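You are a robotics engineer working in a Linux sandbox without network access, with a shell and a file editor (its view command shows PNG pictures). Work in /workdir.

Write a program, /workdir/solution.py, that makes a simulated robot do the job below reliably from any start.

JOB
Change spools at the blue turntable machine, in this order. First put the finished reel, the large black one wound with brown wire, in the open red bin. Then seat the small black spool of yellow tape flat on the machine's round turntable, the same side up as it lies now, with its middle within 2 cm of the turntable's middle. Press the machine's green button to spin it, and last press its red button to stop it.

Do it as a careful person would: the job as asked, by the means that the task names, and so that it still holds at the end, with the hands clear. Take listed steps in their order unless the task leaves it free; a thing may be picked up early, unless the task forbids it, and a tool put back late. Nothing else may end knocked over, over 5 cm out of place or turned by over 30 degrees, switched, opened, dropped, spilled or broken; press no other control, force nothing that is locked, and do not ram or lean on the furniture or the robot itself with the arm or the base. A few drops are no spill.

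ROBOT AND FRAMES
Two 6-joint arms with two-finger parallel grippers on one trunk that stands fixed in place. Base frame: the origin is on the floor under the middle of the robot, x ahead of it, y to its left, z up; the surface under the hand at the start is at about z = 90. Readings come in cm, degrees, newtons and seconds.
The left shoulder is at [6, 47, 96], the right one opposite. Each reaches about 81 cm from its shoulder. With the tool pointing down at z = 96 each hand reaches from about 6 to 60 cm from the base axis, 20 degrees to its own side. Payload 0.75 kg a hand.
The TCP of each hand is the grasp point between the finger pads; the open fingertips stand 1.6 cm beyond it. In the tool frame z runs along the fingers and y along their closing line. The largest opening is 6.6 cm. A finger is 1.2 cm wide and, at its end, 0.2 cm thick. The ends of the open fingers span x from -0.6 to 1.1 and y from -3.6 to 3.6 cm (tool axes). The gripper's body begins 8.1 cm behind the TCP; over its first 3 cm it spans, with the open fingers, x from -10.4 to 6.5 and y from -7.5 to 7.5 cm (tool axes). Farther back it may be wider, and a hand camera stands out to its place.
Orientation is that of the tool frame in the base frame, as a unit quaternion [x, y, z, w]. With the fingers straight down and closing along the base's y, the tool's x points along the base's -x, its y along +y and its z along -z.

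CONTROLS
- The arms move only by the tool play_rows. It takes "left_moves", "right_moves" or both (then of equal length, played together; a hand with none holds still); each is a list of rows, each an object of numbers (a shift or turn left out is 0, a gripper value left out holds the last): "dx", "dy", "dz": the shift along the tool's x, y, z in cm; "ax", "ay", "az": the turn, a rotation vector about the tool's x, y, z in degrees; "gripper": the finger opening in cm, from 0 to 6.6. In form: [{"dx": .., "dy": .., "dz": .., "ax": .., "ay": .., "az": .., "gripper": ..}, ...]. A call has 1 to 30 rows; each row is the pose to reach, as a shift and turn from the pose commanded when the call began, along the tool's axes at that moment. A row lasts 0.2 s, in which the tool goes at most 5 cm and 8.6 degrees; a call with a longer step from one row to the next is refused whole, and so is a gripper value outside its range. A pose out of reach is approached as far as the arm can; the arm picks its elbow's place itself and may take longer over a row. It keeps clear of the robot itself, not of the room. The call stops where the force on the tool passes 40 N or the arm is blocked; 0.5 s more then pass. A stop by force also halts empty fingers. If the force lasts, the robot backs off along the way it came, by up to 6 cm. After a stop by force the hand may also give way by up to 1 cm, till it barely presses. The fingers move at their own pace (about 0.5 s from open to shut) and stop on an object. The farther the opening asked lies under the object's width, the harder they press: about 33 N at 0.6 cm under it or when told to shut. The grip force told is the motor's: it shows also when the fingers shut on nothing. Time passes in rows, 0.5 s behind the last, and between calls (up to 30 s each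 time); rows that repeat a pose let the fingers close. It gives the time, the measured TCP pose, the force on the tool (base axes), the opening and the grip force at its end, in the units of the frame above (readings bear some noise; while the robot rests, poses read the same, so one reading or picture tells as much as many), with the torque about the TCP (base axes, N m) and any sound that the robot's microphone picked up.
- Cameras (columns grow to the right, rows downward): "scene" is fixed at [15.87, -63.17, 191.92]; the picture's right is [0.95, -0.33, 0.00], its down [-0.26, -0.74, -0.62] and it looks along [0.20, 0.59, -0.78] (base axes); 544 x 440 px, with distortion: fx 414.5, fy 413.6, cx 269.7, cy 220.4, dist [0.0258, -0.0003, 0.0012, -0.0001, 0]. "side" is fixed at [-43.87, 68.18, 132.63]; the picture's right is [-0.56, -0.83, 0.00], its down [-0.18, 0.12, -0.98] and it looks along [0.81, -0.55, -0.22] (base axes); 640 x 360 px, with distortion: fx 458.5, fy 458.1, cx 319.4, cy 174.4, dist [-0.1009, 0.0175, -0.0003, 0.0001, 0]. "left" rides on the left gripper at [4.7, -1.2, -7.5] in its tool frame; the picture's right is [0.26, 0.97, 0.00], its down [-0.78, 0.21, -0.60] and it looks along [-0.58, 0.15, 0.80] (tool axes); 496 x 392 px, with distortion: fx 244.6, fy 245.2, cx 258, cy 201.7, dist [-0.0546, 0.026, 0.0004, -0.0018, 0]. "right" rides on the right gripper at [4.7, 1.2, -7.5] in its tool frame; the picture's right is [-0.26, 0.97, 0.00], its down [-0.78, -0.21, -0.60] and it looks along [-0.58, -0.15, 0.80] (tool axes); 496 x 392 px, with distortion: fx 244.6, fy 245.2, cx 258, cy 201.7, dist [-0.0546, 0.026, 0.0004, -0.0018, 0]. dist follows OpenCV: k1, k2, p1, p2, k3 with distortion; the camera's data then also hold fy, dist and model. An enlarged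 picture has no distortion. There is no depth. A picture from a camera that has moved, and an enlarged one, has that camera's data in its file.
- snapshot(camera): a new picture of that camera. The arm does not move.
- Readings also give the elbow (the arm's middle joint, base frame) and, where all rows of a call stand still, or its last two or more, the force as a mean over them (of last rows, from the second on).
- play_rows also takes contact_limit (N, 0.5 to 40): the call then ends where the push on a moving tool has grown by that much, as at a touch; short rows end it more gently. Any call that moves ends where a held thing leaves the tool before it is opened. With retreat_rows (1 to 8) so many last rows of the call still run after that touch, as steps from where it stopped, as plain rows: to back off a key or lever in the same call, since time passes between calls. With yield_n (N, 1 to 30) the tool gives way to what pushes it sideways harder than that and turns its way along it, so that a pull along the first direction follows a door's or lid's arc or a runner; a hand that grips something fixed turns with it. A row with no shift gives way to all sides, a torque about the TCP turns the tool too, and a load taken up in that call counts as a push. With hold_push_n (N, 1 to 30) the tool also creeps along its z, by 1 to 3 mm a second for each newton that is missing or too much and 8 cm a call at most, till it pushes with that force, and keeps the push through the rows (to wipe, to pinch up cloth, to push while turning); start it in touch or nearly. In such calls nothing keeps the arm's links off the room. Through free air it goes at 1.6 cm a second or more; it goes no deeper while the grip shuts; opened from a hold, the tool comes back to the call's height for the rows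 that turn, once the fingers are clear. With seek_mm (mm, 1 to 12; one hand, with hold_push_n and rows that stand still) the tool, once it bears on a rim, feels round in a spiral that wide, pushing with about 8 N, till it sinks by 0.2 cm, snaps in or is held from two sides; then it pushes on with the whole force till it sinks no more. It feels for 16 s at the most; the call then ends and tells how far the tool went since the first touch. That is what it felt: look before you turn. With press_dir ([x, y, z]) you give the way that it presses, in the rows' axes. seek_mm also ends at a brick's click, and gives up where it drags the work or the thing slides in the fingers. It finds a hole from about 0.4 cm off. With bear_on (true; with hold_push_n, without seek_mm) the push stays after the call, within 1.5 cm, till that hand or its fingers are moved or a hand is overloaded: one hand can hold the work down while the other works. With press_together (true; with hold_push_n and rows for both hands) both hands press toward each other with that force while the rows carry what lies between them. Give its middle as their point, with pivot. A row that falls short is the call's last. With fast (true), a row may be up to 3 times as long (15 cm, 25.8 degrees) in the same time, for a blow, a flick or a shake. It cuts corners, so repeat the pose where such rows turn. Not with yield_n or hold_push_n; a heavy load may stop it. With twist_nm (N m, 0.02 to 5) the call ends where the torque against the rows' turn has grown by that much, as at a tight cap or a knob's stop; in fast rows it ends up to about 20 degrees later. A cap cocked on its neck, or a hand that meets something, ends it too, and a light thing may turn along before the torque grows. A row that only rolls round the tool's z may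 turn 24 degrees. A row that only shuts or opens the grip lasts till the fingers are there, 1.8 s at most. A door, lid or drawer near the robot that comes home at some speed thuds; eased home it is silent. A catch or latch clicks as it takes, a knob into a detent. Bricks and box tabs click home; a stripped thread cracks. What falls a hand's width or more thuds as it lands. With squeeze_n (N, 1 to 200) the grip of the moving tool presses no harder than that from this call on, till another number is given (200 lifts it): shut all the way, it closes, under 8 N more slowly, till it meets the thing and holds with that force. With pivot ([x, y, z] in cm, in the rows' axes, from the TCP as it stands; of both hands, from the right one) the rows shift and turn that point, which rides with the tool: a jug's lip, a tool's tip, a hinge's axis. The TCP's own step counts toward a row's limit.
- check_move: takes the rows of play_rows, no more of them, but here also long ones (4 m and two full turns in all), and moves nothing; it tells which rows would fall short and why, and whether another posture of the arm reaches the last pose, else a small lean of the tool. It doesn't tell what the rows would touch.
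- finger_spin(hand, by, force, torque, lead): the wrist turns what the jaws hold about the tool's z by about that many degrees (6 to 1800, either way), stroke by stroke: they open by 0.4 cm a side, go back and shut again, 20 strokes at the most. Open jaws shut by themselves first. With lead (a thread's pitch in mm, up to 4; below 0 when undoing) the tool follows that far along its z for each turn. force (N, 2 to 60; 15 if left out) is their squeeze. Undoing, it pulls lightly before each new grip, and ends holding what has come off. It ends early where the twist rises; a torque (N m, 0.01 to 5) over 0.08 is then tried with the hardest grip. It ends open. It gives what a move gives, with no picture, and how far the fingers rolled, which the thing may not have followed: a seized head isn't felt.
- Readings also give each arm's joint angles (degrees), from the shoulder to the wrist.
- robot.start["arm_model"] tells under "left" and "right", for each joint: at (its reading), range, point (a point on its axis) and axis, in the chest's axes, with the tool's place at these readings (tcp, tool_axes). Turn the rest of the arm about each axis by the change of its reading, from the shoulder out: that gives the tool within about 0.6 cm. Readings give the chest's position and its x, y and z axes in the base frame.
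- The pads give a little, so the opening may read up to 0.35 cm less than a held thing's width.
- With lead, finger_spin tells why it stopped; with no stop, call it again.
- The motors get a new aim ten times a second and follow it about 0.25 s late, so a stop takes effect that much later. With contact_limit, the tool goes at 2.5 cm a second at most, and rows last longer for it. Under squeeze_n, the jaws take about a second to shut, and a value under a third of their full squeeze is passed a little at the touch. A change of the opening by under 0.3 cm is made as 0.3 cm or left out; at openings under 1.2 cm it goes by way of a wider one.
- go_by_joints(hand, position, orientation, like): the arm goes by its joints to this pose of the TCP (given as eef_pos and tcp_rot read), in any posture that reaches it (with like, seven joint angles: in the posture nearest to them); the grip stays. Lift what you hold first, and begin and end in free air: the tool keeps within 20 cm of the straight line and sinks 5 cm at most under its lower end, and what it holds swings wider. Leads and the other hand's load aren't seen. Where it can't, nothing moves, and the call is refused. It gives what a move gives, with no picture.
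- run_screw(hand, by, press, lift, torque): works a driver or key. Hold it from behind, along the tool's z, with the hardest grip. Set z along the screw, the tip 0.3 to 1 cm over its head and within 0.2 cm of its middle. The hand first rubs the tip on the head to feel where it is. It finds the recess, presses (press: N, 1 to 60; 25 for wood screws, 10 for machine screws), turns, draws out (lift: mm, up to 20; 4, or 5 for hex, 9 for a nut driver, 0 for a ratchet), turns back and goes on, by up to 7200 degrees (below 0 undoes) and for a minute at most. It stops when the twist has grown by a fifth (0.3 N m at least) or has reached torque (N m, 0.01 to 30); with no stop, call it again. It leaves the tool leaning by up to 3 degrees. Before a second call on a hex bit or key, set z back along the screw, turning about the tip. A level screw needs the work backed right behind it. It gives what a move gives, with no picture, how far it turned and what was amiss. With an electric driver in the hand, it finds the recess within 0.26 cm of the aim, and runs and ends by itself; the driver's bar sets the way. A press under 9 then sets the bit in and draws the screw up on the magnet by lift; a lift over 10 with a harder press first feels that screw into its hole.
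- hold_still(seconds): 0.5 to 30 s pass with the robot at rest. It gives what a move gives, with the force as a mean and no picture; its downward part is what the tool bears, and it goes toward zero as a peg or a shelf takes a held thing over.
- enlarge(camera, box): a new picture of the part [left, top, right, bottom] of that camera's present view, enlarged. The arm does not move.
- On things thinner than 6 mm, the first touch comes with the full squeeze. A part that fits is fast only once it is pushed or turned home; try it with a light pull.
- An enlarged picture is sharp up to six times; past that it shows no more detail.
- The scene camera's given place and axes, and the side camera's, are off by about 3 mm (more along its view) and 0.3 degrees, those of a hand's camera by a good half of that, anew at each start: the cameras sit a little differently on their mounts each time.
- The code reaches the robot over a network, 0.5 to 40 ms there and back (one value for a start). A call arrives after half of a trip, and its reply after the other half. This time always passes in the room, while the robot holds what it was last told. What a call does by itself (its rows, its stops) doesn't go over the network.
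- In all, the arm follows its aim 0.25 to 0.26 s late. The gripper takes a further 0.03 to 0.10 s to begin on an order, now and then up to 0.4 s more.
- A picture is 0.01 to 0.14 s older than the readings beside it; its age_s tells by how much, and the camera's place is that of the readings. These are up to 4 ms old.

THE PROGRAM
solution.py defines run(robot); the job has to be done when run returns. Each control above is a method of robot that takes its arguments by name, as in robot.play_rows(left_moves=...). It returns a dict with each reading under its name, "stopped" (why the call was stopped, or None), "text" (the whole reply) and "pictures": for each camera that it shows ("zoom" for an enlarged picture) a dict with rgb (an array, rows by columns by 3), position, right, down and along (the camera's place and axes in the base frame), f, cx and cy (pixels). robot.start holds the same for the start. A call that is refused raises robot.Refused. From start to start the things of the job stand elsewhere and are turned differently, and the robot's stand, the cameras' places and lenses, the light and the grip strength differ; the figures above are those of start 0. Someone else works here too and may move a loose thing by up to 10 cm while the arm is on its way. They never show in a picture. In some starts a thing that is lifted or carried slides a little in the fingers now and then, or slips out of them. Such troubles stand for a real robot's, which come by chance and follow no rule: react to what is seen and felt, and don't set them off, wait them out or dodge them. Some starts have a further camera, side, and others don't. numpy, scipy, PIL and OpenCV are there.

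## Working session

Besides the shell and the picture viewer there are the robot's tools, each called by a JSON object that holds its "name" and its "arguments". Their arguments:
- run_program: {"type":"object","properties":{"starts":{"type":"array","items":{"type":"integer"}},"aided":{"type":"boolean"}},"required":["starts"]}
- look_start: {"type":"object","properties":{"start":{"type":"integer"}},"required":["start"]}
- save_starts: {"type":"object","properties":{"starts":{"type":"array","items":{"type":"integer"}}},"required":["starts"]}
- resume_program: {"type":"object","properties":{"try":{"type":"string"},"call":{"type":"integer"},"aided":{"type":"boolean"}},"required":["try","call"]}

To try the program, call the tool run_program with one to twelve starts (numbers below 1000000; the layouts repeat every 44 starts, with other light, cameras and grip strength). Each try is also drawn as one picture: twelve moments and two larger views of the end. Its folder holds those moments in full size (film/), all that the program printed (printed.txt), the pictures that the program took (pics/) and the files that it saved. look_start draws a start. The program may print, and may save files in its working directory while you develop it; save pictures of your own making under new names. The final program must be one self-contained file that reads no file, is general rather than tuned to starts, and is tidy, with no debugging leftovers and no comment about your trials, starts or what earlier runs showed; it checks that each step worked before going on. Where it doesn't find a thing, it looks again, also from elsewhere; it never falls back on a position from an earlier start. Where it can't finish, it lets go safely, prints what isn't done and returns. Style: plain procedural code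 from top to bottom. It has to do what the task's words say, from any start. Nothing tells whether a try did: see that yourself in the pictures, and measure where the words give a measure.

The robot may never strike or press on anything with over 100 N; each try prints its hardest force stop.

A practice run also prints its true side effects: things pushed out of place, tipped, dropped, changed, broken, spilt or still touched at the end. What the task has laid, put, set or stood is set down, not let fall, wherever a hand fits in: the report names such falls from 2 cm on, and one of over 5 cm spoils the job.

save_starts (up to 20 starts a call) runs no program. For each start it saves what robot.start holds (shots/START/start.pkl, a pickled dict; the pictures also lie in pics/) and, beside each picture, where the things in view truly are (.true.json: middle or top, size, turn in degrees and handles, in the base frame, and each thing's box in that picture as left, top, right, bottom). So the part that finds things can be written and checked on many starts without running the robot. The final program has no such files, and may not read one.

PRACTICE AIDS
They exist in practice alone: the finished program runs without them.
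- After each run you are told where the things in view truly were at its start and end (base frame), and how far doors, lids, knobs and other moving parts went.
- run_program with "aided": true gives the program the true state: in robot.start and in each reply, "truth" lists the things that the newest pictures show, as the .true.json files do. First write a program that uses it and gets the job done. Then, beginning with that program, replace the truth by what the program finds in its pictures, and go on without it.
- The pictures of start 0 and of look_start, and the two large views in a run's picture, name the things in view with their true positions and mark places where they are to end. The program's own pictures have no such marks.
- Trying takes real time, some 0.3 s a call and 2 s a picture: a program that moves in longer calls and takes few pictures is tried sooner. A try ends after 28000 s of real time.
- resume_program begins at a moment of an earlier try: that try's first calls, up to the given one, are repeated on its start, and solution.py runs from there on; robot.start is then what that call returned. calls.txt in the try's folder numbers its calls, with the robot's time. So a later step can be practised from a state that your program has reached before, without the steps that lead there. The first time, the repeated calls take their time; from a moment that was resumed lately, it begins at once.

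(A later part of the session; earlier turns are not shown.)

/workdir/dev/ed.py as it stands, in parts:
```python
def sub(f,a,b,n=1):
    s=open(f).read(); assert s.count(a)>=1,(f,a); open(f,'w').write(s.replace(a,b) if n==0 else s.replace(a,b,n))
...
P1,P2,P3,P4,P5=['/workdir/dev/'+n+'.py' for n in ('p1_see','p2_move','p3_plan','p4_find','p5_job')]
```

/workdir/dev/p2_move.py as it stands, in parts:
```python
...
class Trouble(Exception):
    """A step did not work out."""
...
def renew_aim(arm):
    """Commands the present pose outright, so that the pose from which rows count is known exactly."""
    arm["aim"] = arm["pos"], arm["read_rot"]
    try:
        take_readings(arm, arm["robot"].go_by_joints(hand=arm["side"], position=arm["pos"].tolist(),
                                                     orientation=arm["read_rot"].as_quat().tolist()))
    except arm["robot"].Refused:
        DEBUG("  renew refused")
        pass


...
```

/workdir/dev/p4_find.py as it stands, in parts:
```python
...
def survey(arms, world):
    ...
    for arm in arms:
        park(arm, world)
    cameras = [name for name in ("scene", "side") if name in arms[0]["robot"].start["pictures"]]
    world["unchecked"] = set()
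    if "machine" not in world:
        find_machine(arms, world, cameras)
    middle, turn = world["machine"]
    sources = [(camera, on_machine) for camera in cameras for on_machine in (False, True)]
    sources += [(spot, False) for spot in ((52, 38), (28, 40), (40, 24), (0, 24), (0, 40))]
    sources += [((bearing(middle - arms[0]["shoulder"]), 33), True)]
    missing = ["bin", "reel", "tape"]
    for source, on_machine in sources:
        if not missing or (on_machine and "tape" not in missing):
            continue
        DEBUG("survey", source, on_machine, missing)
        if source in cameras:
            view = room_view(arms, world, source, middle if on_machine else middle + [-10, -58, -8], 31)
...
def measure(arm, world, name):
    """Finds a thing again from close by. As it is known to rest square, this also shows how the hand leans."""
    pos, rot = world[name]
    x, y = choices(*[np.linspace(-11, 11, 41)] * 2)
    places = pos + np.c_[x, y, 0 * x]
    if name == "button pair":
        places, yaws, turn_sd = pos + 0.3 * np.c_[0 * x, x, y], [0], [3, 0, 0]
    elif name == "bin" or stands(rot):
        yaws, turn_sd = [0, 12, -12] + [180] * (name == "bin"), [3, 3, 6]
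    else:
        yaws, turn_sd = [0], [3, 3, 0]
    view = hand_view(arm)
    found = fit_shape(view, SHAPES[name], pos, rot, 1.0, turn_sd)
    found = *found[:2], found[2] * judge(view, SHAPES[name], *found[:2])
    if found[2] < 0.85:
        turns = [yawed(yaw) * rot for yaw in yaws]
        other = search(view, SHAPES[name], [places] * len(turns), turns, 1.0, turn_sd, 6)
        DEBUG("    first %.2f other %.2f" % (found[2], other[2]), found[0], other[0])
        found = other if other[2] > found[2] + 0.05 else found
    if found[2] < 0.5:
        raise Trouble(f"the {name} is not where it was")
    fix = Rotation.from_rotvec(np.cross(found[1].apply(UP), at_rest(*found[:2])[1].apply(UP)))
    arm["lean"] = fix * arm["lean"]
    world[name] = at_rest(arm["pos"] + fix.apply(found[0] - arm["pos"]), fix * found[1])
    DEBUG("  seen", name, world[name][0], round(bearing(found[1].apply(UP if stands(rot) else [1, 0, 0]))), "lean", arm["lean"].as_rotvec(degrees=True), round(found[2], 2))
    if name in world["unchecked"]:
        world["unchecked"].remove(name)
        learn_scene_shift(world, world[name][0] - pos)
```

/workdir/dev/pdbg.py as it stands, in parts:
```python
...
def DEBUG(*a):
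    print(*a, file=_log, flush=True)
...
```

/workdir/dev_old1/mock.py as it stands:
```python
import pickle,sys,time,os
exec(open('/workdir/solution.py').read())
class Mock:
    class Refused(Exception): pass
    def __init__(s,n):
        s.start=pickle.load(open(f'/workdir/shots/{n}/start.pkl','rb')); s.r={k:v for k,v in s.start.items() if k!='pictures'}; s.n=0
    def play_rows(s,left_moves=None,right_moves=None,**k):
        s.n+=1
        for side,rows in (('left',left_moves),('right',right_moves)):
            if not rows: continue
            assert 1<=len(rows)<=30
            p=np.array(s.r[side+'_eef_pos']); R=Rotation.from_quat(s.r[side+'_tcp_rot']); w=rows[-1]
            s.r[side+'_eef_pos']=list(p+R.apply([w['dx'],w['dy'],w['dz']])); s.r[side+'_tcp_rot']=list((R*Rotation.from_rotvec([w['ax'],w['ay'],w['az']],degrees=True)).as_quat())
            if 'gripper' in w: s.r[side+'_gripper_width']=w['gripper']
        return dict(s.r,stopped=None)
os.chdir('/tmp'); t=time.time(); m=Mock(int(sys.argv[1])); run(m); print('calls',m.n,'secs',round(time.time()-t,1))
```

```bash
cd /workdir && cat dev/p5_job.py
```

```text
# ---------------------------------------------------------------- taking things
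# A grip is told by the load that it gives: the thing's place and turn in the tool frame.
def tool_for(pos, rot, load):
    turn = rot * load[1].inv()
    return pos - turn.apply(load[0]), turn


def nth(loads, index):
    return loads[0][index], loads[1][int(index)]


def whim(world, count):
    """Small random costs that grow with each setback, so that a plan which failed is not simply repeated."""
    return min(world["setbacks"], 3) * world["dice"].random(count)


def grip_cost(arm, world, name, pos, rot, loads, opening, back):
    """How awkward each grip is on a thing at this pose, and with the hand drawn back from there."""
    place, turn = tool_for(pos, rot, loads)
    return np.maximum(*(awkwardness(arm, at, turn, opening, solids(world, name))
                        for at in (place, place - turn.apply([0, 0, back]) + UP)))


def free_spots(world, name):
    """Places on the front of the bench, and a cost for each that has other things near."""
    x, y = choices(np.arange(-27, 0, 3), np.arange(-90, -30, 3))
    spots = world["machine"][0] + np.c_[x, y, 0 * x + BENCH - PLATE]
    others = [(pos * [1, 1, 0], rot, size) for pos, rot, size in solids(world, name)]
    return spots, 8 * ramp(gap_to(spots * [1, 1, 0], others), 14, 5) ** 2


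def line_up(arm, world, name, load, offset, within, opening):
    """Steers the hand by its camera till it stands at an offset from its grip on a thing."""
    planned = world[name][0]
    for look in range(7):
        if np.linalg.norm(world[name][0] - planned) > 3.5 + 0.5 * world["setbacks"]:
            raise Trouble(f"the {name} has moved")
        pos, rot = tool_for(*world[name], load)
        if look and miss(arm, pos + offset) < within * (1 + 0.2 * (look - 1)):
            return
        if awkwardness(arm, pos + offset, rot, opening, solids(world, name)) > 35:
            break
        if miss(arm, pos + offset) > 5:
            travel(arm, world, pos + offset, rot, grip=opening)
        move(arm, pos + offset, rot, within=0.7 * within)
        measure(arm, world, name)
    raise Trouble(f"the hand could not line up with the {name}")


def see_load(arm):
    """Measures how the held thing sits in the fingers; it may have slid along them."""
    view, shape, (pos, rot), tool = hand_view(arm), SHAPES[arm["holds"]], thing_for(arm), true_rot(arm)
    x, z = choices(*[np.arange(-2.0, 2.1)] * 2)
    best = 0.5
    for slide in sorted(np.c_[x, 0 * x, z], key=np.linalg.norm):
        found, turn, support = fit_shape(view, shape, pos + tool.apply(slide), rot, 0.5, 6)
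        mark = support - 0.08 * np.linalg.norm(found - pos)
        if mark > best:
            best, arm["load"] = mark, (tool.inv().apply(found - arm["pos"]), tool.inv() * turn)
        if best > 0.8:
            break
    DEBUG("  load", arm["load"][0], arm["load"][1].apply(UP), round(best, 2), slide)


def pick(arm, world, name, load, opening, width, offsets):
    """Comes in by way of the offsets, shuts the fingers on a thing of that width and lifts it 2 cm."""
    away = -tool_for(*world[name], load)[1].apply(UP)
    line_up(arm, world, name, load, offsets[0] + 4 * away, 1.5, opening)
    line_up(arm, world, name, load, offsets[0], 0.2, opening)
    pos, rot = tool_for(*world[name], load)
    for offset in offsets[1:] + [0]:
        move(arm, pos + offset, rot, 0.5, within=0.25, tries=2)
        if miss(arm, pos + offset) > 0.6:
            raise Trouble(f"the fingers did not get round the {name}")
    PEEK(arm, world[name][0], "in")
    set_grip(arm, 0)
    if abs(arm["opening"] - width) > 0.7:
        raise Trouble(f"the fingers missed the {name}")
    arm["holds"], arm["load"], arm["came_from"] = name, load, (arm["pos"], rot, arm["lean"])
    move(arm, arm["pos"] + 2 * UP, rot)
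    see_load(arm)
    PEEK(arm, world[name][0], "up")


def let_go(arm, world, back):
    """Opens the fingers and draws them straight back."""
    name, arm["holds"] = arm["holds"], None
    if name:
        world[name] = at_rest(*thing_for(arm))
    pos, rot = arm["pos"], true_rot(arm)
    set_grip(arm, OPEN)
    move(arm, pos - rot.apply([0, 0, back]), rot, 0.7)


def get_clear(arms, world):
    """Puts what a hand holds back where it came from, and parks the arms."""
    for arm in arms:
        for _ in range(3):
            try:
                if arm["holds"]:
                    pos, rot, arm["lean"] = arm["came_from"]
                    travel(arm, world, pos + 2 * UP, rot)
                    lower_to_touch(arm, 2)
                if arm["holds"] or min(clearance(arm, arm["joints"], arm["opening"], solids(world))) < 1.5:
                    let_go(arm, world, 4)
                park(arm, world)
                break
            except (Trouble, arm["robot"].Refused) as trouble:
                print(f"While getting clear: {trouble}")


# ---------------------------------------------------------------- the reel
# The reel is wider than the fingers open and than the bin is inside, but less thick than either:
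# it is taken by the wall of its hub, stood on its rims, and taken again across its faces.
def wall_grips():
    """Grips on the lying reel with one finger in the hub; gives them with their tilts."""
    heading, tilt, side = choices(np.arange(-180, 180, 15), (0, 20, 35, 45), (1, -1))
    turn = tool_turn(heading, tilt)
    tip = np.outer(1.6 + 0.014 * tilt, UP) + (0.02 * tilt - 0.08)[:, None] * toward(heading)
    return ([0.35, 0, 1.6] + np.outer(side, [0, 2.9, 0]) - turn.inv().apply(tip), turn.inv()), tilt


def face_grips():
    """Grips across the standing reel's faces, from above or from aslant; gives them with their tilts."""
    heading, tilt = choices((90, -90), (0, 15, 30, 45))
    turn = QUARTER.inv() * tool_turn(heading, tilt)
    return (np.tile([0.35, 0, 4.4], (len(tilt), 1)), turn.inv()), tilt


def tipping(arm, spots, headings, shares):
    """Tool poses over the spots, with the held reel tipped up by that share of the way, outer finger on top."""
    outer = arm["load"][1].inv().apply([0, -arm["load"][0][1], 0])
    tipped = np.radians(84) * shares
    turns = Rotation.from_euler("ZY", np.c_[np.radians(headings), -tipped]) * yawed(-bearing(outer))
    return tool_for(spots + np.outer(2.5 + 5 * np.sin(tipped) + 3 * np.cos(tipped), UP), turns, arm["load"])


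def plan_tipping(arm, world, next_arm):
    """Tool poses that stand the held reel up where this hand gets clear of it and the next can take it."""
    obstacles, points = solids(world, "reel"), load_points("reel", arm["load"])
    spots, crowding = free_spots(world, "reel")
    index, headings = choices(np.flatnonzero(crowding < 7), np.arange(-180, 180, 15))
    spots, cost = spots[index.astype(int)], crowding[index.astype(int)]
    pos, rot = tipping(arm, spots, headings, np.ones(len(spots)))
    down, drawn = pos - 2.5 * UP, pos - 2.5 * UP - 5 * unit(rot.apply(UP) * [1, 1, 0])
    cost += np.maximum(*(awkwardness(arm, at, rot, OPEN, obstacles) for at in (down, drawn)))
    cost += np.abs(joints_for(arm, drawn, rot)[0] - joints_for(arm, down, rot)[0])[:, 1] / 5
    cost += 5 * ramp(np.linalg.norm((spots - next_arm["shoulder"])[:, :2], axis=1), 46, 58) + whim(world, len(cost))
    cost += 0.08 * np.linalg.norm(spots - world["reel"][0], axis=1)

    shares, plans = np.linspace(0, 1, 21), []
    for k in np.argsort(cost)[:25]:
        standing = spots[k] + 5 * UP, yawed(headings[k] + 180) * QUARTER
        regrip = grip_cost(next_arm, world, "reel", *standing, face_grips()[0], OPEN, 6).min()
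        inward = unit((arm["shoulder"] - spots[k]) * [1, 1, 0]) + 0.5 * UP
        for swing, draw in zip(*choices(np.arange(-90, 91, 30), (0, 8))):
            pos, rot = tipping(arm, spots[k] + np.outer(draw * (1 - shares), inward), headings[k] + swing * (1 - shares), shares)
            joints = joints_for(arm, pos, rot)[0]
            effort = np.abs(np.diff(joints, axis=0)).max() / 7 + np.abs(joints[0] - arm["joints"]).max() / 80 + draw / 10
            plans.append((cost[k] + regrip + effort + awkwardness(arm, pos, rot, 4, obstacles, points).max(), pos, rot, cost[k], regrip, effort, spots[k], headings[k], swing, draw, joints_for(arm, pos, rot)[1].max().round(1)))
    best = min(plans, key=lambda plan: plan[0])
    DEBUG("tipping", np.round([best[0], *best[3:6]], 1), *best[6:])
    if best[0] > 45:
        raise Trouble("there is no room to stand the reel up")
    return best[1], best[2]


def stand_reel_up(arms, world):
    loads, tilts = wall_grips()
    costs = np.array([grip_cost(arm, world, "reel", *world["reel"], loads, 5.6, 6) for arm in arms])
    costs += tilts / 15 + whim(world, costs.shape) + [[2], [0]]
    which, best = np.unravel_index(np.argmin(costs), costs.shape)
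    arm, load = arms[which], nth(loads, best)
    DEBUG("wall grip", arm["side"], tilts[best], costs[which, best], load[0])
    if costs[which, best] > 30:
        raise Trouble("the reel is out of reach")
    pick(arm, world, "reel", load, 5.6, 3.95, [-2.4 * load[1].inv().apply(UP)])

    pos, rot = plan_tipping(arm, world, arms[1])
    travel(arm, world, pos[0], rot[0])
    if follow(arm, joints_for(arm, pos, arm["lean"].inv() * rot)[0]):
        raise Trouble("the hand met something")
    see_load(arm)
    lower_to_touch(arm, thing_for(arm)[0][2] - BENCH - 5.6)
    PEEK(arm, arm["pos"], "down")

    # The hub's finger comes out level and in short steps, or it would drag the reel along.
    arm["holds"], (middle, turn) = None, at_rest(*thing_for(arm))
    world["reel"] = middle * [1, 1, 0] + (BENCH + 5) * UP + 0.5 * turn.apply(UP), turn
    pos, rot = arm["pos"], true_rot(arm)
    out = -unit(rot.apply(UP) * [1, 1, 0])
    for back, sink in ((0.5, 0.0), (1.2, 0.2), (2.0, 0.3), (4.5, 0.0)):
        move(arm, pos + back * out - sink * UP, rot, 0.3, grip=OPEN)
    PEEK(arm, arm["pos"], "out")
    if arm is arms[0]:
        park(arm, world)


def plan_binning(arm, world):
    """The grip on the standing reel, the bin's pose in the tool frame as the reel is let go, and the way out."""
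    loads, tilts = face_grips()
    picking = grip_cost(arm, world, "reel", *world["reel"], loads, OPEN, 6) + tilts / 20 + whim(world, len(tilts))
    heading, tilt, lean, along = choices((0, 180), np.arange(-45, 46, 15), np.arange(-21, 22, 7), (-1.5, 0, 1.5))
    leaned = yawed(heading) * Rotation.from_rotvec(np.outer(lean, [1, 0, 0]), degrees=True)
    middles = np.c_[along, 0 * along, 1.6 + 0.035 * np.abs(lean)] + leaned.apply([0, 0, 0.5]) * [1, 1, 0]
    pos, rot = world["bin"]
    place, turn = tool_for(pos + rot.apply(middles), rot * leaned * tool_turn(0 * tilt, tilt), (loads[0][0], LEVEL))
    raised = place + (rot * leaned).apply([0, 0, 9.5])
    placing = np.maximum(*(awkwardness(arm, at, turn, OPEN, solids(world, "reel")) for at in (place, raised)))
    placing += np.abs(tilt) / 20 + np.abs(lean) / 7 + np.abs(along) / 3 + whim(world, len(tilt))
    best = int(np.argmin(placing))
    DEBUG("binning", heading[best], tilt[best], lean[best], along[best], "%.1f" % placing[best], picking)
    if max(picking.min(), placing[best]) > 35:
        raise Trouble("the reel or the bin is out of reach")
    bin_load = turn[best].inv().apply(pos - place[best]), turn[best].inv() * rot
    return nth(loads, np.argmin(picking)), bin_load, (rot * leaned[best]).apply(UP)


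def put_reel_in_bin(arms, world):
    """The held reel blinds the hand's camera, so the bin is measured first and then watched by the scene camera."""
    arm = arms[1]
    load, bin_load, up = plan_binning(arm, world)
    pos, rot = tool_for(*world["bin"], bin_load)
    offsets = 9.5 * up - np.outer([10, 5, 0], rot.apply([-0.6, 0, 0.8]) * [1, 1, 0])
    cost = awkwardness(arm, pos + offsets, rot * yawed(np.zeros(3)), OPEN, solids(world)) + [0, 3, 6]
    line_up(arm, world, "bin", bin_load, offsets[np.argmin(cost)], 1.0, OPEN)
    lean_at_bin, watched = arm["lean"], world["bin"][0] - world["scene shift"]
    before = room_view(arms, world, "scene", watched, 18)
    pick(arm, world, "reel", load, OPEN, 5.9, [-2.9 * tool_for(*world["reel"], load)[1].apply(UP)])

    arm["lean"] = lean_at_bin
    pos, rot = tool_for(*world["bin"], bin_load)
    travel(arm, world, pos + 9.5 * up, rot)
    see_load(arm)
    move(arm, pos + rot.apply(load[0] - arm["load"][0]) + 9.5 * up, rot, within=0.3)
    after = room_view(arms, world, "scene", watched, 18)
    seen = (before["hidden"] | after["hidden"]) == 0
    reds = colour(before, "red")[seen], colour(after, "red")[seen]
    DEBUG("bin change", np.abs(reds[0] - reds[1]).sum() / (np.maximum(*reds).sum() + 500), np.maximum(*reds).sum())
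    if np.abs(reds[0] - reds[1]).sum() > 0.25 * (np.maximum(*reds).sum() + 500):
        raise Trouble("the bin has been moved")
    sunk = lower_to_touch(arm, 9.5, -up)
    if sunk < 7:
        move(arm, arm["pos"] + sunk * up, rot)
        raise Trouble("the reel did not go into the bin")
    PEEK(arm, world["bin"][0], "bin")
    let_go(arm, world, 6)
    PEEK(arm, world["bin"][0], "bin")


# ---------------------------------------------------------------- the tape
def tape_grips():
    """Grips across the lying spool, for each tilt at every heading; gives them with their tilts."""
    tilt, heading = choices((10, 20, 30, 40, 46, 52, 58), np.arange(-180, 180, 10))
    turn = tool_turn(heading, tilt)
    return ([0.35, 0, 1.6] + turn.inv().apply(0.3 * UP - 0.6 * np.tan(np.radians(tilt))[:, None] * toward(heading)),
            turn.inv()), tilt


def plan_shift(arm, world, start, goal):
    """The cost of carrying the tape level from one place to another, the grip for it and the yaw that it gets."""
    loads, tilts = tape_grips()
    picking, placing = (grip_cost(arm, world, "tape", pos, LEVEL, loads, OPEN, 5) for pos in (start, goal))
    picking += np.abs(tilts - 30) / 15 + whim(world, len(tilts))
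    costs = picking[:, None] + placing + 1000 * (tilts[:, None] != tilts)
    first, last = np.unravel_index(np.argmin(costs), costs.shape)
    return costs[first, last], nth(loads, first), loads[1][int(last)].inv() * loads[1][int(first)]


def seat_tape(arms, world):
    """Carries the tape to the turntable, or first to a free spot if the left hand cannot well take it where it is."""
    start, half = world["tape"][0], SHAPES["tape"]["size"][1] * UP
    goal = world["machine"][0] + half
    plans = [(*plan_shift(arms[0], world, start, goal), arms[0], goal)]
    spots, crowding = free_spots(world, "tape")
    for k in np.argsort(crowding + 0.3 * np.linalg.norm(spots - arms[0]["shoulder"], axis=1))[:10]:
        onward = plan_shift(arms[0], world, spots[k] + half, goal)[0] + crowding[k] + 2
        for arm in arms:
            cost, load, yaw = plan_shift(arm, world, start, spots[k] + half)
            plans.append((cost + onward, load, yaw, arm, spots[k] + half))
    cost, load, yaw, arm, goal = min(plans, key=lambda plan: plan[0])
    DEBUG("shift", arm["side"], goal, "cost %.1f direct %.1f" % (cost, plans[0][0]), "tilt %.0f" % np.degrees(np.arccos(-load[1].apply(UP)[2])))
    if cost > 50:
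        raise Trouble("the tape is out of reach")

    ahead = unit(load[1].inv().apply(UP) * [1, 1, 0])
    pick(arm, world, "tape", load, OPEN, 6.1, [3 * UP - 2.6 * ahead, -2.6 * ahead])
    # The goal was found in the same view as the tape, so it shares that view's error.
    error = (world["tape"][0] - start) * [1, 1, 0]
    goal = goal + error * (np.linalg.norm(error) < 3)
    DEBUG("offset", error)
    pos, rot = tool_for(goal, yaw, load)
    travel(arm, world, pos + 3 * UP, rot)
    see_load(arm)
    move(arm, goal + 2.2 * UP - rot.apply(arm["load"][0]), rot, within=0.25)
    lower_to_touch(arm, 2.2)
    PEEK(arm, goal, "down")
    let_go(arm, world, 5)
    PEEK(arm, goal, "free")


# ---------------------------------------------------------------- the buttons
def lit_lamps(arm, world):
    """The buttons whose lamps are lit: green's while the table spins, red's once it has run out by itself."""
    view, (pos, rot) = hand_view(arm), world["button pair"]
    x, y = choices(*[np.linspace(-0.7, 0.7, 15)] * 2)
    glow = {name: sample(view["rgb"].max(2), project(view, pos + rot.apply(place + TO_LAMP + np.c_[x, y, 0 * x])))
            for name, place in BUTTONS.items()}
    DEBUG("  lamps", {n: (int(np.percentile(g, 88)), int(np.median(g))) for n, g in glow.items()})
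    return [name for name in BUTTONS if np.percentile(glow[name], 88) > 170]


def press(arm, pos, rot, ahead, first_depth):
    """Pushes the shut fingers on a button, a little deeper each time till it clicks. Gives that depth."""
    move(arm, pos - 1.5 * ahead, rot, 1.2, grip=0)
    for depth in np.arange(first_depth, 2.5, 0.3):
        stopped = follow(arm, line(arm, pos + depth * ahead, rot, 0.6), learn=0)
        DEBUG("  press", round(depth, 1), arm["pos"] - pos, arm["reply"]["left_ft_force"], arm["clicked"], arm["reply"]["time"])
        if stopped or arm["clicked"]:
            break
    follow(arm, line(arm, pos - 1.8 * ahead, rot, 1.2), learn=0)
    return depth


def spin_and_stop(arm, world):
    """Both buttons are measured first, as the table runs out by itself after some seconds."""
    middle, turn = world["machine"]
    ahead, fingertip = turn.apply([1, 0, 0]), np.array([0.0, 0.0, 1.6])
    pair, facing = world["button pair"] = middle + turn.apply(TO_BUTTONS), turn * yawed(180) * QUARTER
    between = facing.apply(BUTTONS["green"] / 2)
    heading, tilt = choices(np.arange(-30, 31, 10), (40, 45, 50, 55))
    rots = tool_turn(heading, tilt)
    cost = awkwardness(arm, pair + 2 * between - 4 * ahead - rots.apply(fingertip), rots, OPEN, solids(world))
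    rot = rots[int(np.argmin(cost + np.abs(heading) / 10 + np.abs(tilt - 50) / 10))]
    for distance, within in ((7, 1.5), (4.5, 0.4)):
        line_up(arm, world, "button pair", (fingertip, rot.inv() * facing), between - distance * ahead, within, OPEN)

    standoff, depth = arm["pos"], 0.1
    for name, lamps, failure in (("green", ["green"], "did not start"), ("red", [], "was not stopped by its button")):
        face = world["button pair"][0] + facing.apply(BUTTONS[name])
        depth = press(arm, face - rot.apply(fingertip), rot, ahead, depth - 0.3)
        move(arm, standoff, rot, 1.2, grip=OPEN)
        if lit_lamps(arm, world) != lamps:
            raise Trouble(f"the turntable {failure}")
        DEBUG("  time", arm["reply"]["time"])


# ---------------------------------------------------------------- the job
def run(robot):
    arms = [make_arm(robot, side) for side in ("left", "right")]
    world = {"scene shift": np.zeros(3), "scene errors": [np.zeros(3)], "setbacks": 0, "dice": np.random.default_rng(0)}
    for arm in arms:
        check_mount(arm, robot.start["pictures"][arm["side"]])
        renew_aim(arm)

    steps = ["put the reel in the bin", "seat the tape on the turntable", "spin and stop the turntable"]
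    done = 0
    for _ in range(18):
        try:
            survey(arms, world)
            if not reel_at_bin(world):
                done = 0
                if not stands(world["reel"][1]):
                    stand_reel_up(arms, world)
                put_reel_in_bin(arms, world)
            elif np.linalg.norm((world["tape"][0] - world["machine"][0])[:2]) > (1.3 if done < 3 else 1.7):
                done = 1
                seat_tape(arms, world)
            elif done < 3:
                done = 2
                spin_and_stop(arms[0], world)
                done = 3
            else:
                print("Done.")
                return
        except (Trouble, robot.Refused) as trouble:
            print(f"Setback: {trouble}")
            DEBUG("TROUBLE", trouble)
            world["setbacks"] += 1
            get_clear(arms, world)
            if world["setbacks"] > 9:
                break
    get_clear(arms, world)
    print("Not done: " + ", ".join(steps[done:] or ["check the result"]))
```

```bash
cd /workdir && cat dev/mp.py; grep -n "bin" runs/022_start21/log.txt | grep -v "bench\|survey\|WORLD\|ERROR" | head -50; ls runs/022_start21/pics | head -60
```

```text
import sys,numpy as np,cv2
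# montage: out ncols scale files...
out=sys.argv[1]; nc=int(sys.argv[2]); sc=float(sys.argv[3]); fs=sys.argv[4:]
ims=[cv2.imread(f) for f in fs]
ims=[cv2.resize(i,None,fx=sc,fy=sc,interpolation=cv2.INTER_AREA if sc<1 else cv2.INTER_CUBIC) for i in ims]
H=max(i.shape[0] for i in ims); W=max(i.shape[1] for i in ims)
o=np.zeros((H*((len(ims)+nc-1)//nc),W*nc,3),np.uint8)
for k,(i,f) in enumerate(zip(ims,fs)):
    cv2.putText(i,f.split('/')[-1][:-4],(3,14),0,0.5,(0,255,255),1)
    o[k//nc*H:k//nc*H+i.shape[0],k%nc*W:k%nc*W+i.shape[1]]=i
cv2.imwrite(out,o)
120:binning 180.0 0.0 0.0 0.0 3.2 [  4.14   2.55   3.18   5.29   5.77  99.76 328.97 613.85]
124:  seen bin [ 45.24 -50.11  93.43] 91 lean [ 0.2   0.32 -0.  ] 0.6
127:TROUBLE the bin is not where it was
192:binning 0.0 0.0 0.0 0.0 4.1 [  3.76  90.13 300.8  570.71   1.89   2.55   4.07   5.01]
196:  seen bin [ 44.79 -47.71  94.4 ] 91 lean [-0.11 -0.18  0.  ] 0.58
200:  seen bin [ 40.62 -49.09  93.96] 91 lean [-4.46 -0.3   0.01] 0.66
201:TROUBLE the bin has moved
240:binning 0.0 0.0 0.0 -1.5 3.8 [  3.77  89.8  302.01 570.2    4.08   1.64   2.73   5.18]
244:TROUBLE the bin is not where it was
000_left.json
000_left.png
000_right.json
000_right.png
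000_scene.json
000_scene.png
000_side.json
000_side.png
011_left.json
011_left.png
012_left.json
012_left.png
016_right.json
016_right.png
018_right.json
018_right.png
021_right.json
021_right.png
023_right.json
023_right.png
026_right.json
026_right.png
028_left.json
028_left.png
029_scene.json
029_scene.png
039_right.json
039_right.png
041_right.json
041_right.png
042_scene.json
042_scene.png
052_right.json
052_right.png
055_right.json
055_right.png
063_right.json
063_right.png
065_right.json
065_right.png
068_right.json
068_right.png
070_right.json
070_right.png
073_right.json
073_right.png
075_left.json
075_left.png
076_scene.json
076_scene.png
085_right.json
085_right.png
087_right.json
087_right.png
088_scene.json
088_scene.png
096_right.json
096_right.png
100_right.json
100_right.png
```

```bash
cd /workdir && ls runs/022_start21/pics/*.png | sed -n 30,60p | xargs -n1 basename | tr '\n' ' '; grep -n "snapshot\|enlarge" runs/022_start21/calls.txt | sed -n 25,50p; sed -n 185,245p runs/022_start21/log.txt
```

```text
100_right.png 105_right.png 110_right.png 130_right.png 132_right.png 138_right.png 141_right.png 143_right.png 145_right.png 147_right.png 150_left.png 151_scene.png 159_right.png 161_right.png 163_right.png 165_right.png 168_right.png 170_left.png 171_scene.png 179_right.png 181_right.png 182_scene.png 190_right.png 193_right.png 200_right.png 202_right.png 204_right.png 206_right.png 208_right.png 211_left.png 212_scene.png 78:78 147.6 s snapshot
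82:82 150.7 s snapshot
86:86 154.8 s snapshot
90:90 164.8 s snapshot
108:108 187.2 s snapshot
110:110 188.8 s snapshot
115:115 201.0 s snapshot
117:117 204.0 s snapshot
119:119 207.2 s snapshot
121:121 210.1 s snapshot
123:123 212.7 s snapshot
125:125 217.1 s snapshot
126:126 217.2 s snapshot
133:133 234.6 s snapshot
135:135 237.8 s snapshot
137:137 240.9 s snapshot
139:139 243.7 s snapshot
141:141 246.4 s snapshot
143:143 250.8 s snapshot
144:144 250.9 s snapshot
151:151 268.2 s snapshot
153:153 271.5 s snapshot
154:154 272.2 s snapshot
161:161 288.2 s snapshot
164:164 290.9 s snapshot
170:170 306.2 s snapshot
  bench tape [31.17  2.35 92.04] -5 False 0.98
survey (28, 40) False ['bin']
  travel right [ 41.31 -28.23 113.76] h 90.0 0.0 0.0 -6.0 short 0.0 gap 7.2 [ 28.  22.  50.  -0. 108.  -0.]
  bench bin [ 45.57 -53.59  94.38] 91 False 0.69
WORLD {'machine': array([ 59.81,  34.64, 102.37]), 'reel': array([ 38.42, -13.95,  95.54]), 'bin': array([ 45.57, -53.59,  94.38]), 'tape': array([31.17,  2.35, 92.04])} [0. 0. 0.]
ERROR {'machine': array([-0.19, -0.36]), 'reel': array([-0.48,  0.25]), 'tape': array([-1.23, -0.55]), 'bin': array([ 3.47, -2.89])}
  travel right [  8.94 -63.75 107.01] h 90.0 15.0 0.0 -6.0 short 0.0 gap 7.1 [-80. -25. 109.  -0.  96.  -0.]
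binning 0.0 0.0 0.0 0.0 4.1 [  3.76  90.13 300.8  570.71   1.89   2.55   4.07   5.01]
  travel right [ 45.69 -59.23 109.88] h 108.0 0.0 7.0 6.0 short 0.0 gap 7.0 [ -17.   23.   56.   -0.  101. -108.]
  move right [ 45.69 -59.23 109.88] err [ 0.03 -0.03  0.03] [ 0.   0.  -0.1] [-13.4, 2.8, -6.2] 53.6
    first 0.27 other 0.58 [ 45.   -54.11  93.73] [ 44.74 -47.68  94.42]
  seen bin [ 44.79 -47.71  94.4 ] 91 lean [-0.11 -0.18  0.  ] 0.58
  travel right [ 44.92 -53.36 109.9 ] h 90.0 0.0 0.0 0.0 short 0.0 gap 7.1 [  -9.   19.   62.    0.  100. -100.]
  move right [ 44.92 -53.36 109.9 ] err [0.06 0.03 0.19] [-0.3 -0.7 -0. ] [1.6, -0.5, 6.4] 52.0
    first 0.56 other 0.66 [ 44.74 -47.67  94.93] [ 40.58 -47.88  94.34]
  seen bin [ 40.62 -49.09  93.96] 91 lean [-4.46 -0.3   0.01] 0.66
TROUBLE the bin has moved
  travel right [  8.94 -63.75 107.01] h 90.0 7.0 0.0 -6.0 short 0.0 gap 7.1 [-80. -25. 109.  -0.  96.  -0.]
survey (52, 38) False ['bin', 'reel', 'tape']
  travel right [ 29.39 -17.07 115.77] h 108.0 7.0 25.0 6.0 short 0.0 gap 7.0 [ 52.  19.  50.  -0. 111.   0.]
  bench bin None None None 0.0
  bench reel [ 38.45 -13.98  95.52] 150 True 0.88
  bench tape [31.19  2.27 92.06] -4 False 0.2
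survey (28, 40) False ['bin', 'tape']
  travel right [ 41.31 -28.23 113.76] h 90.0 0.0 0.0 -6.0 short 0.0 gap 7.2 [ 28.  22.  50.  -0. 108.  -0.]
  bench bin [ 45.63 -53.6   94.37] 91 False 0.63
  bench tape [ 71.36 -28.32  92.08] 0 False 0.22
survey (40, 24) False ['tape']
  travel right [ 24.38 -31.58 125.5 ] h 90.0 0.0 0.0 0.0 short 0.0 gap 7.2 [ 40.   1.  50.  -0. 129.   0.]
  bench tape [ 70.79 -27.97  92.08] -1 False 0.3
survey (0, 24) False ['tape']
  travel right [ 29.99 -47.01 125.5 ] h 90.0 0.0 0.0 0.0 short 0.0 gap 7.6 [  0.   1.  50.   0. 129.   0.]
  bench tape None None None 0.0
survey (0, 40) False ['tape']
  travel right [ 45.99 -47.01 113.76] h 90.0 0.0 0.0 0.0 short 0.0 gap 7.2 [  0.  22.  50.   0. 108.   0.]
  bench tape None None None 0.0
survey (np.float64(-12.927258590760935), 33) True ['tape']
  travel left [ 38.15  39.61 120.01] h 108.0 7.0 7.0 -6.0 short 0.0 gap 7.0 [-13.  12.  50.   0. 118.   0.]
  plate [ 60.21  33.93 102.67] [-3.84 -1.36  0.83] 0.98 None 0.0
WORLD {'machine': array([ 59.81,  34.64, 102.37]), 'reel': array([ 38.45, -13.98,  95.52]), 'bin': array([ 45.63, -53.6 ,  94.37]), 'tape': array([31.17,  2.35, 92.04])} [0. 0. 0.]
ERROR {'machine': array([-0.19, -0.36]), 'reel': array([-0.45,  0.22]), 'tape': array([-1.23, -0.55]), 'bin': array([ 3.53, -2.9 ])}
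  travel left [  8.94  63.73 107.01] h 90.0 7.0 0.0 6.0 short 0.0 gap 7.1 [ 80. -25. 109.   0.  96.   0.]
  travel right [  8.94 -63.75 107.01] h 90.0 15.0 0.0 -6.0 short 0.0 gap 6.9 [-80. -25. 109.  -0.  96.  -0.]
TROUBLE the tape is nowhere to be seen
survey (52, 38) False ['bin', 'reel', 'tape']
  travel right [ 29.39 -17.07 115.77] h 90.0 0.0 15.0 6.0 short 0.0 gap 6.8 [ 52.  19.  50.  -0. 111.   0.]
  bench bin None None None 0.0
  bench reel [ 38.39 -13.93  95.55] 150 True 0.87
  bench tape [31.12  2.39 92.03] 1 False 0.96
survey (28, 40) False ['bin']
  travel right [ 41.31 -28.23 113.76] h 90.0 0.0 0.0 -6.0 short 0.0 gap 7.2 [ 28.  22.  50.  -0. 108.  -0.]
  bench bin [ 45.59 -53.61  94.38] 91 False 0.7
WORLD {'machine': array([ 59.81,  34.64, 102.37]), 'reel': array([ 38.39, -13.93,  95.55]), 'bin': array([ 45.59, -53.61,  94.38]), 'tape': array([31.12,  2.39, 92.03])} [0. 0. 0.]
ERROR {'machine': array([-0.19, -0.36]), 'reel': array([-0.51,  0.27]), 'tape': array([-1.28, -0.51]), 'bin': array([ 3.49, -2.91])}
  travel right [  8.94 -63.75 107.01] h 90.0 15.0 0.0 -6.0 short 0.0 gap 7.1 [-80. -25. 109.  -0.  96.  -0.]
binning 0.0 0.0 0.0 -1.5 3.8 [  3.77  89.8  302.01 570.2    4.08   1.64   2.73   5.18]
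  travel right [ 45.75 -60.76 109.88] h 90.0 0.0 7.0 6.0 short 0.0 gap 7.0 [ -19.   24.   54.   -0.  102. -110.]
  move right [ 45.75 -60.76 109.88] err [-0.04 -0.04  0.  ] [0.2 0.3 0.2] [-13.6, 4.3, -6.6] 54.0
    first 0.27 other 0.42 [ 44.94 -54.1   93.7 ] [ 44.9  -50.03  93.73]
TROUBLE the bin is not where it was
  travel right [  8.94 -63.75 107.01] h 90.0 15.0 0.0 -6.0 short 0.0 gap 7.1 [-80. -25. 109.  -0.  96.  -0.]
```

```bash
cd /workdir/runs/022_start21/pics && python3 /workdir/dev/mp.py /tmp/m.png 3 1 130_right.png 132_right.png 190_right.png 193_right.png 181_right.png 000_scene.png; cat /workdir/shots/21/pics/000_scene.true.json | head -c 1500
```

```text
{"time_s": 0.0, "things": [{"name": "welding wire reel", "centre": [50.6, -26.2, 93.0], "size": [10.0, 9.8, 6.0], "yaw": -33.0, "tilt": 0, "foot_top_z": [90.0, 96.0], "box": [325, 275, 361, 316]}, {"name": "finished parts bin", "centre": [42.1, -50.7, 93.7], "size": [10.5, 17.0, 7.5], "yaw": -91.0, "tilt": 0, "foot_top_z": [90.0, 97.5], "box": [293, 352, 371, 413]}, {"name": "label tape", "centre": [32.4, 2.9, 91.4], "size": [6.4, 6.2, 2.8], "yaw": -118.0, "tilt": 0, "foot_top_z": [90.0, 92.8], "box": [255, 216, 275, 237]}, {"name": "wheel balancer table top", "top": [60.0, 35.0, 101.7], "size": [41.4, 41.4], "yaw": -90.0}, {"name": "wheel balancer start button", "centre": [31.2, 21.4, 95.0], "handles": [[30.7, 21.4, 95.0]], "moves": "slides", "axis": [1.0, 0.0, 0.0], "now": -0.0, "shut_open": [0.0, 0.4]}, {"name": "wheel balancer stop button", "centre": [31.2, 16.6, 95.0], "handles": [[30.7, 16.6, 95.0]], "moves": "slides", "axis": [1.0, 0.0, 0.0], "now": -0.0, "shut_open": [0.0, 0.4]}, {"name": "wheel balancer table", "centre": [60.0, 35.0, 101.1], "moves": "turns", "axis": [0.0, 0.0, 1.0], "pivot": [60.0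, 35.0, 101.0], "now": 0.0, "shut_open": [0.0, 360.0], "box": [271, 91, 395, 175]}, {"name": "aero bench drawer", "centre": [43.3, -30.0, 77.3], "handles": [[23.2, -30.0, 79.2]], "moves": "slides", "axis": [-1.0, 0.0, 0.0], "now": 0.0, "shut_open": [0.0, 35.1], "box": [244, 312, 258, 371]}]}
```

View /tmp/m.png

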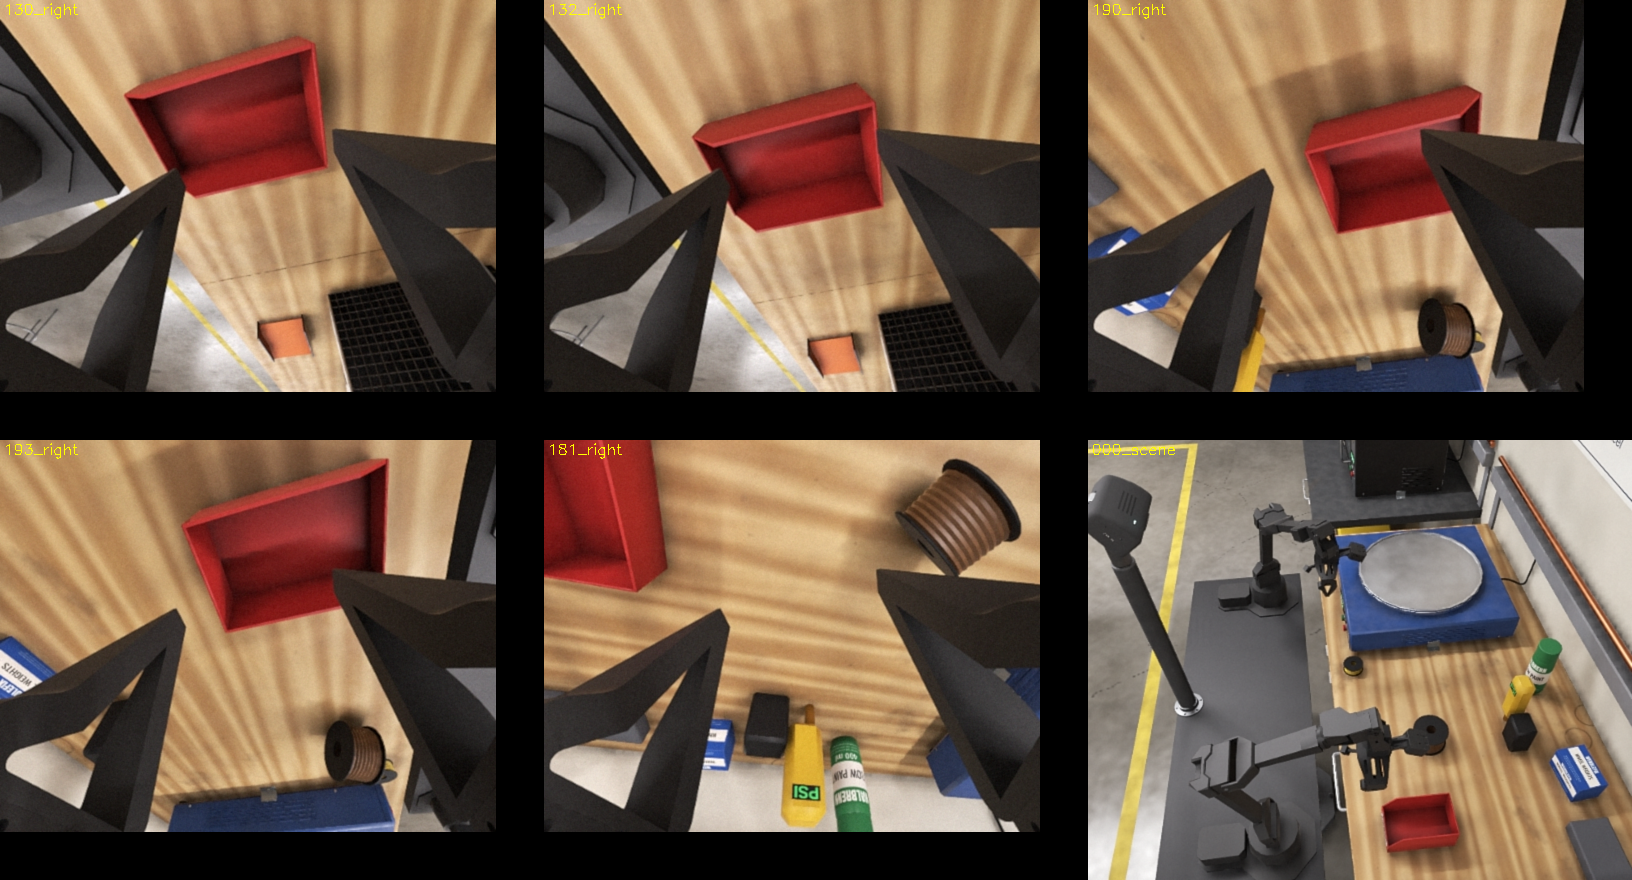

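```bash
cd /workdir && cat dev/ed.py; cp -r dev dev_old4; for d in runs/020_start*; do echo -n "$d: "; grep "press\|  time" $d/log.txt | grep -v False | awk '{printf "%s ", $NF}'; echo; done; cat dev/mock.py | head -80
```

```text
def sub(f,a,b,n=1):
    s=open(f).read(); assert s.count(a)>=1,(f,a); open(f,'w').write(s.replace(a,b) if n==0 else s.replace(a,b,n))
def between(f,a,b,new):
    s=open(f).read(); i=s.index(a); j=s.index(b,i); open(f,'w').write(s[:i]+new+s[j:])
P1,P2,P3,P4,P5=['/workdir/dev/'+n+'.py' for n in ('p1_see','p2_move','p3_plan','p4_find','p5_job')]
runs/020_start13: 150.7 152.9 156.8 159.0 
runs/020_start14: 325.9 328.2 331.5 333.8 
runs/020_start15: 156.0 158.3 161.4 163.4 
runs/020_start16: 208.5 210.9 214.1 216.3 
runs/020_start18: 191.1 193.4 197.3 199.3 
runs/020_start19: 187.2 189.4 191.9 193.9 
runs/020_start25: 172.3 174.6 178.3 180.6 
runs/020_start29: 218.8 221.0 224.3 226.7 
runs/020_start7: 156.3 158.5 161.9 164.1 
runs/020_start9: 158.2 160.4 163.4 165.4 
import pickle,sys,time,os,json,glob
os.chdir('/tmp')
exec(open('/workdir/solution.py').read())
sys.path.insert(0,'/workdir/dev')
class Mock:
    class Refused(Exception): pass
    def __init__(s,n):
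        s.start=pickle.load(open(f'/workdir/shots/{n}/start.pkl','rb')); s.r={k:v for k,v in s.start.items() if k!='pictures'}; s.n=0
        s.T={t['name']:t for f in glob.glob(f'/workdir/shots/{n}/pics/*.true.json') for t in json.load(open(f))['things']}
        s.width=6
    def snapshot(s,camera): return dict(pictures=s.start['pictures'],truth=list(s.T.values()))
    def enlarge(s,camera,box): return dict(pictures={'zoom':s.start['pictures'][camera]},truth=list(s.T.values()))
    def hold_still(s,seconds): return dict(s.r,stopped=None,text='')
    def go_by_joints(s,hand,position,orientation): return dict(s.r,stopped=None,text='')
    def play_rows(s,left_moves=None,right_moves=None,**k):
        s.n+=1
        for side,rows in (('left',left_moves),('right',right_moves)):
            if not rows: continue
            assert 1<=len(rows)<=30
            p=np.array(s.r[side+'_eef_pos']); R=Rotation.from_quat(s.r[side+'_tcp_rot']); w=rows[-1]
            last=np.zeros(3),LEVEL
            for w in rows:
                cur=np.array([w['dx'],w['dy'],w['dz']]),Rotation.from_rotvec([w['ax'],w['ay'],w['az']],degrees=True)
                assert np.linalg.norm(cur[0]-last[0])<5 and np.degrees((last[1].inv()*cur[1]).magnitude())<8.6; last=cur
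                if 'gripper' in w: s.r[side+'_gripper_width']=w['gripper'] or s.width
            s.r[side+'_eef_pos']=list(p+R.apply(cur[0])); s.r[side+'_tcp_rot']=list((R*cur[1]).as_quat())
        return dict(s.r,stopped=None,text='')
FIRST_LAG=np.zeros((2,6)); SAG=SAG*0
def measure(arm,world,name): pass
def see_load(arm): pass
_pick=pick
def pick(arm,world,name,load,opening,width,offsets):
    arm['robot'].width=width; _pick(arm,world,name,load,opening,width,offsets)
def lower_to_touch(arm,expected,way=-UP):
    move(arm,arm['pos']+expected*way,true_rot(arm)); return expected
_lamps=[]
def lit_lamps(arm,world):
    _lamps.append(0); return ['green'] if len(_lamps)%2==1 else []
def survey(arms,world):
    for arm in arms: park(arm,world)
    if 'machine' not in world:
        T=arms[0]['robot'].T; g=lambda n:np.array(T[n]['centre'])
        world.update(reel=(g('welding wire reel'),LEVEL),tape=(g('label tape'),LEVEL),bin=(g('finished parts bin'),yawed(T['finished parts bin']['yaw']+90)),machine=(np.array(T['wheel balancer table top']['top']),LEVEL))
    world['tape']=world['tape'][0],LEVEL; world['unchecked']=set()
for n in sys.argv[1:]:
    t=time.time(); m=Mock(int(n)); DEBUG('=====',n)
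    run(m)
    print(n,'calls',m.n,'secs',round(time.time()-t,1))
```

```bash
cd /workdir && for d in runs/019_start* runs/020_start*; do echo -n "$d: "; grep "seen bin" $d/log.txt | awk '{printf "%s ", $NF}'; echo -n " | "; grep -A1 "first" $d/log.txt | awk '/first/{printf "%s/%s ", $2,$4} /seen/{printf "%s; ", $2} /TROUBLE/{printf "T; "}'; echo; done
```

```text
runs/019_start0: 0.98  | 0.85/0.87 reel; 
runs/019_start13: 0.85 0.84 0.87 0.85 0.78 0.74  | 0.25/0.85 bin; 0.34/0.84 bin; 0.35/0.87 bin; 0.37/0.85 bin; 0.65/0.78 bin; 0.74/0.77 bin; 0.78/0.78 reel; 0.71/0.98 reel; 0.20/0.97 tape; 0.85/0.86 red; 
runs/019_start18: 0.95  | 0.00/0.88 reel; 0.85/0.85 tape; 0.81/0.81 tape; 0.80/0.80 tape; 0.79/0.79 tape; 0.83/0.83 tape; 0.81/0.81 tape; 0.78/0.78 tape; 0.56/0.57 tape; 
runs/019_start22: 0.97  | 0.83/1.00 reel; 0.79/0.94 red; 0.84/0.89 green; 
runs/019_start25: 0.96  | 0.84/0.87 red; 
runs/019_start26: 0.99  | 0.04/0.98 tape; 
runs/019_start29: 0.94  | 
runs/019_start3: 1.0  | 0.76/0.94 reel; 0.77/0.80 red; 
runs/019_start5: 0.97  | 
runs/019_start8: 0.95  | 0.78/0.78 tape; 0.74/0.74 tape; 
runs/020_start13: 1.0 0.99  | 0.70/0.96 reel; 
runs/020_start14: 0.99 0.99 1.0  | 0.03/0.91 reel; 0.22/0.85 reel; 
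runs/020_start15: 0.99  | 
runs/020_start16: 0.99  | 0.76/0.75 tape; 0.84/0.84 tape; 
runs/020_start18: 0.94  | 0.79/0.80 tape; 
runs/020_start19: 0.97  | 0.00/1.00 reel; 0.81/0.81 tape; 
runs/020_start25: 0.92  | 
runs/020_start29: 0.95  | 0.00/0.89 reel; 0.80/0.82 reel; 
runs/020_start7: 0.97  | 
runs/020_start9: 0.99 0.99  | 
```

```bash
cd /workdir && cat > /tmp/e.py <<'EOF'
import sys; sys.path.insert(0,'/workdir/dev')
from ed import *
sub(P4,'''        yaws, turn_sd = [0, 12, -12] + [180] * (name == "bin"), [3, 3, 6]
''','''        yaws, turn_sd = np.arange(-180, 180, 12) if name == "bin" else np.arange(-84, 85, 12), [3, 3, 6]
''')
sub(P4,'[places] * len(turns), turns, 1.0, turn_sd, 6)','[places] * len(turns), turns, 1.0, turn_sd, 10)')
sub(P4,'((52, 38), (28, 40), (40, 24), (0, 24), (0, 40))','((0, 40), (28, 40), (52, 38), (66, 42), (40, 24), (0, 24))')
sub(P5,'''    planned = world[name][0]
    for look in range(7):
        if np.linalg.norm(world[name][0] - planned) > 3.5 + 0.5 * world["setbacks"]:
            raise Trouble(f"the {name} has moved")
''','''    planned = world[name]
    for look in range(7):
        shifted = np.linalg.norm(world[name][0] - planned[0])
        turned = np.degrees((world[name][1] * planned[1].inv()).magnitude())
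        if max(shifted, turned / 10) > 3.5 + 0.5 * world["setbacks"]:
            raise Trouble(f"the {name} has moved")
''')
sub(P2,'''        DEBUG("  renew refused")
        pass
''','''        DEBUG("  renew refused")
        pass
''')
EOF
python3 /tmp/e.py; grep -n "renew refused" runs/0{18,19,20,22}*/log.txt | head
```

```text
(no output)
```

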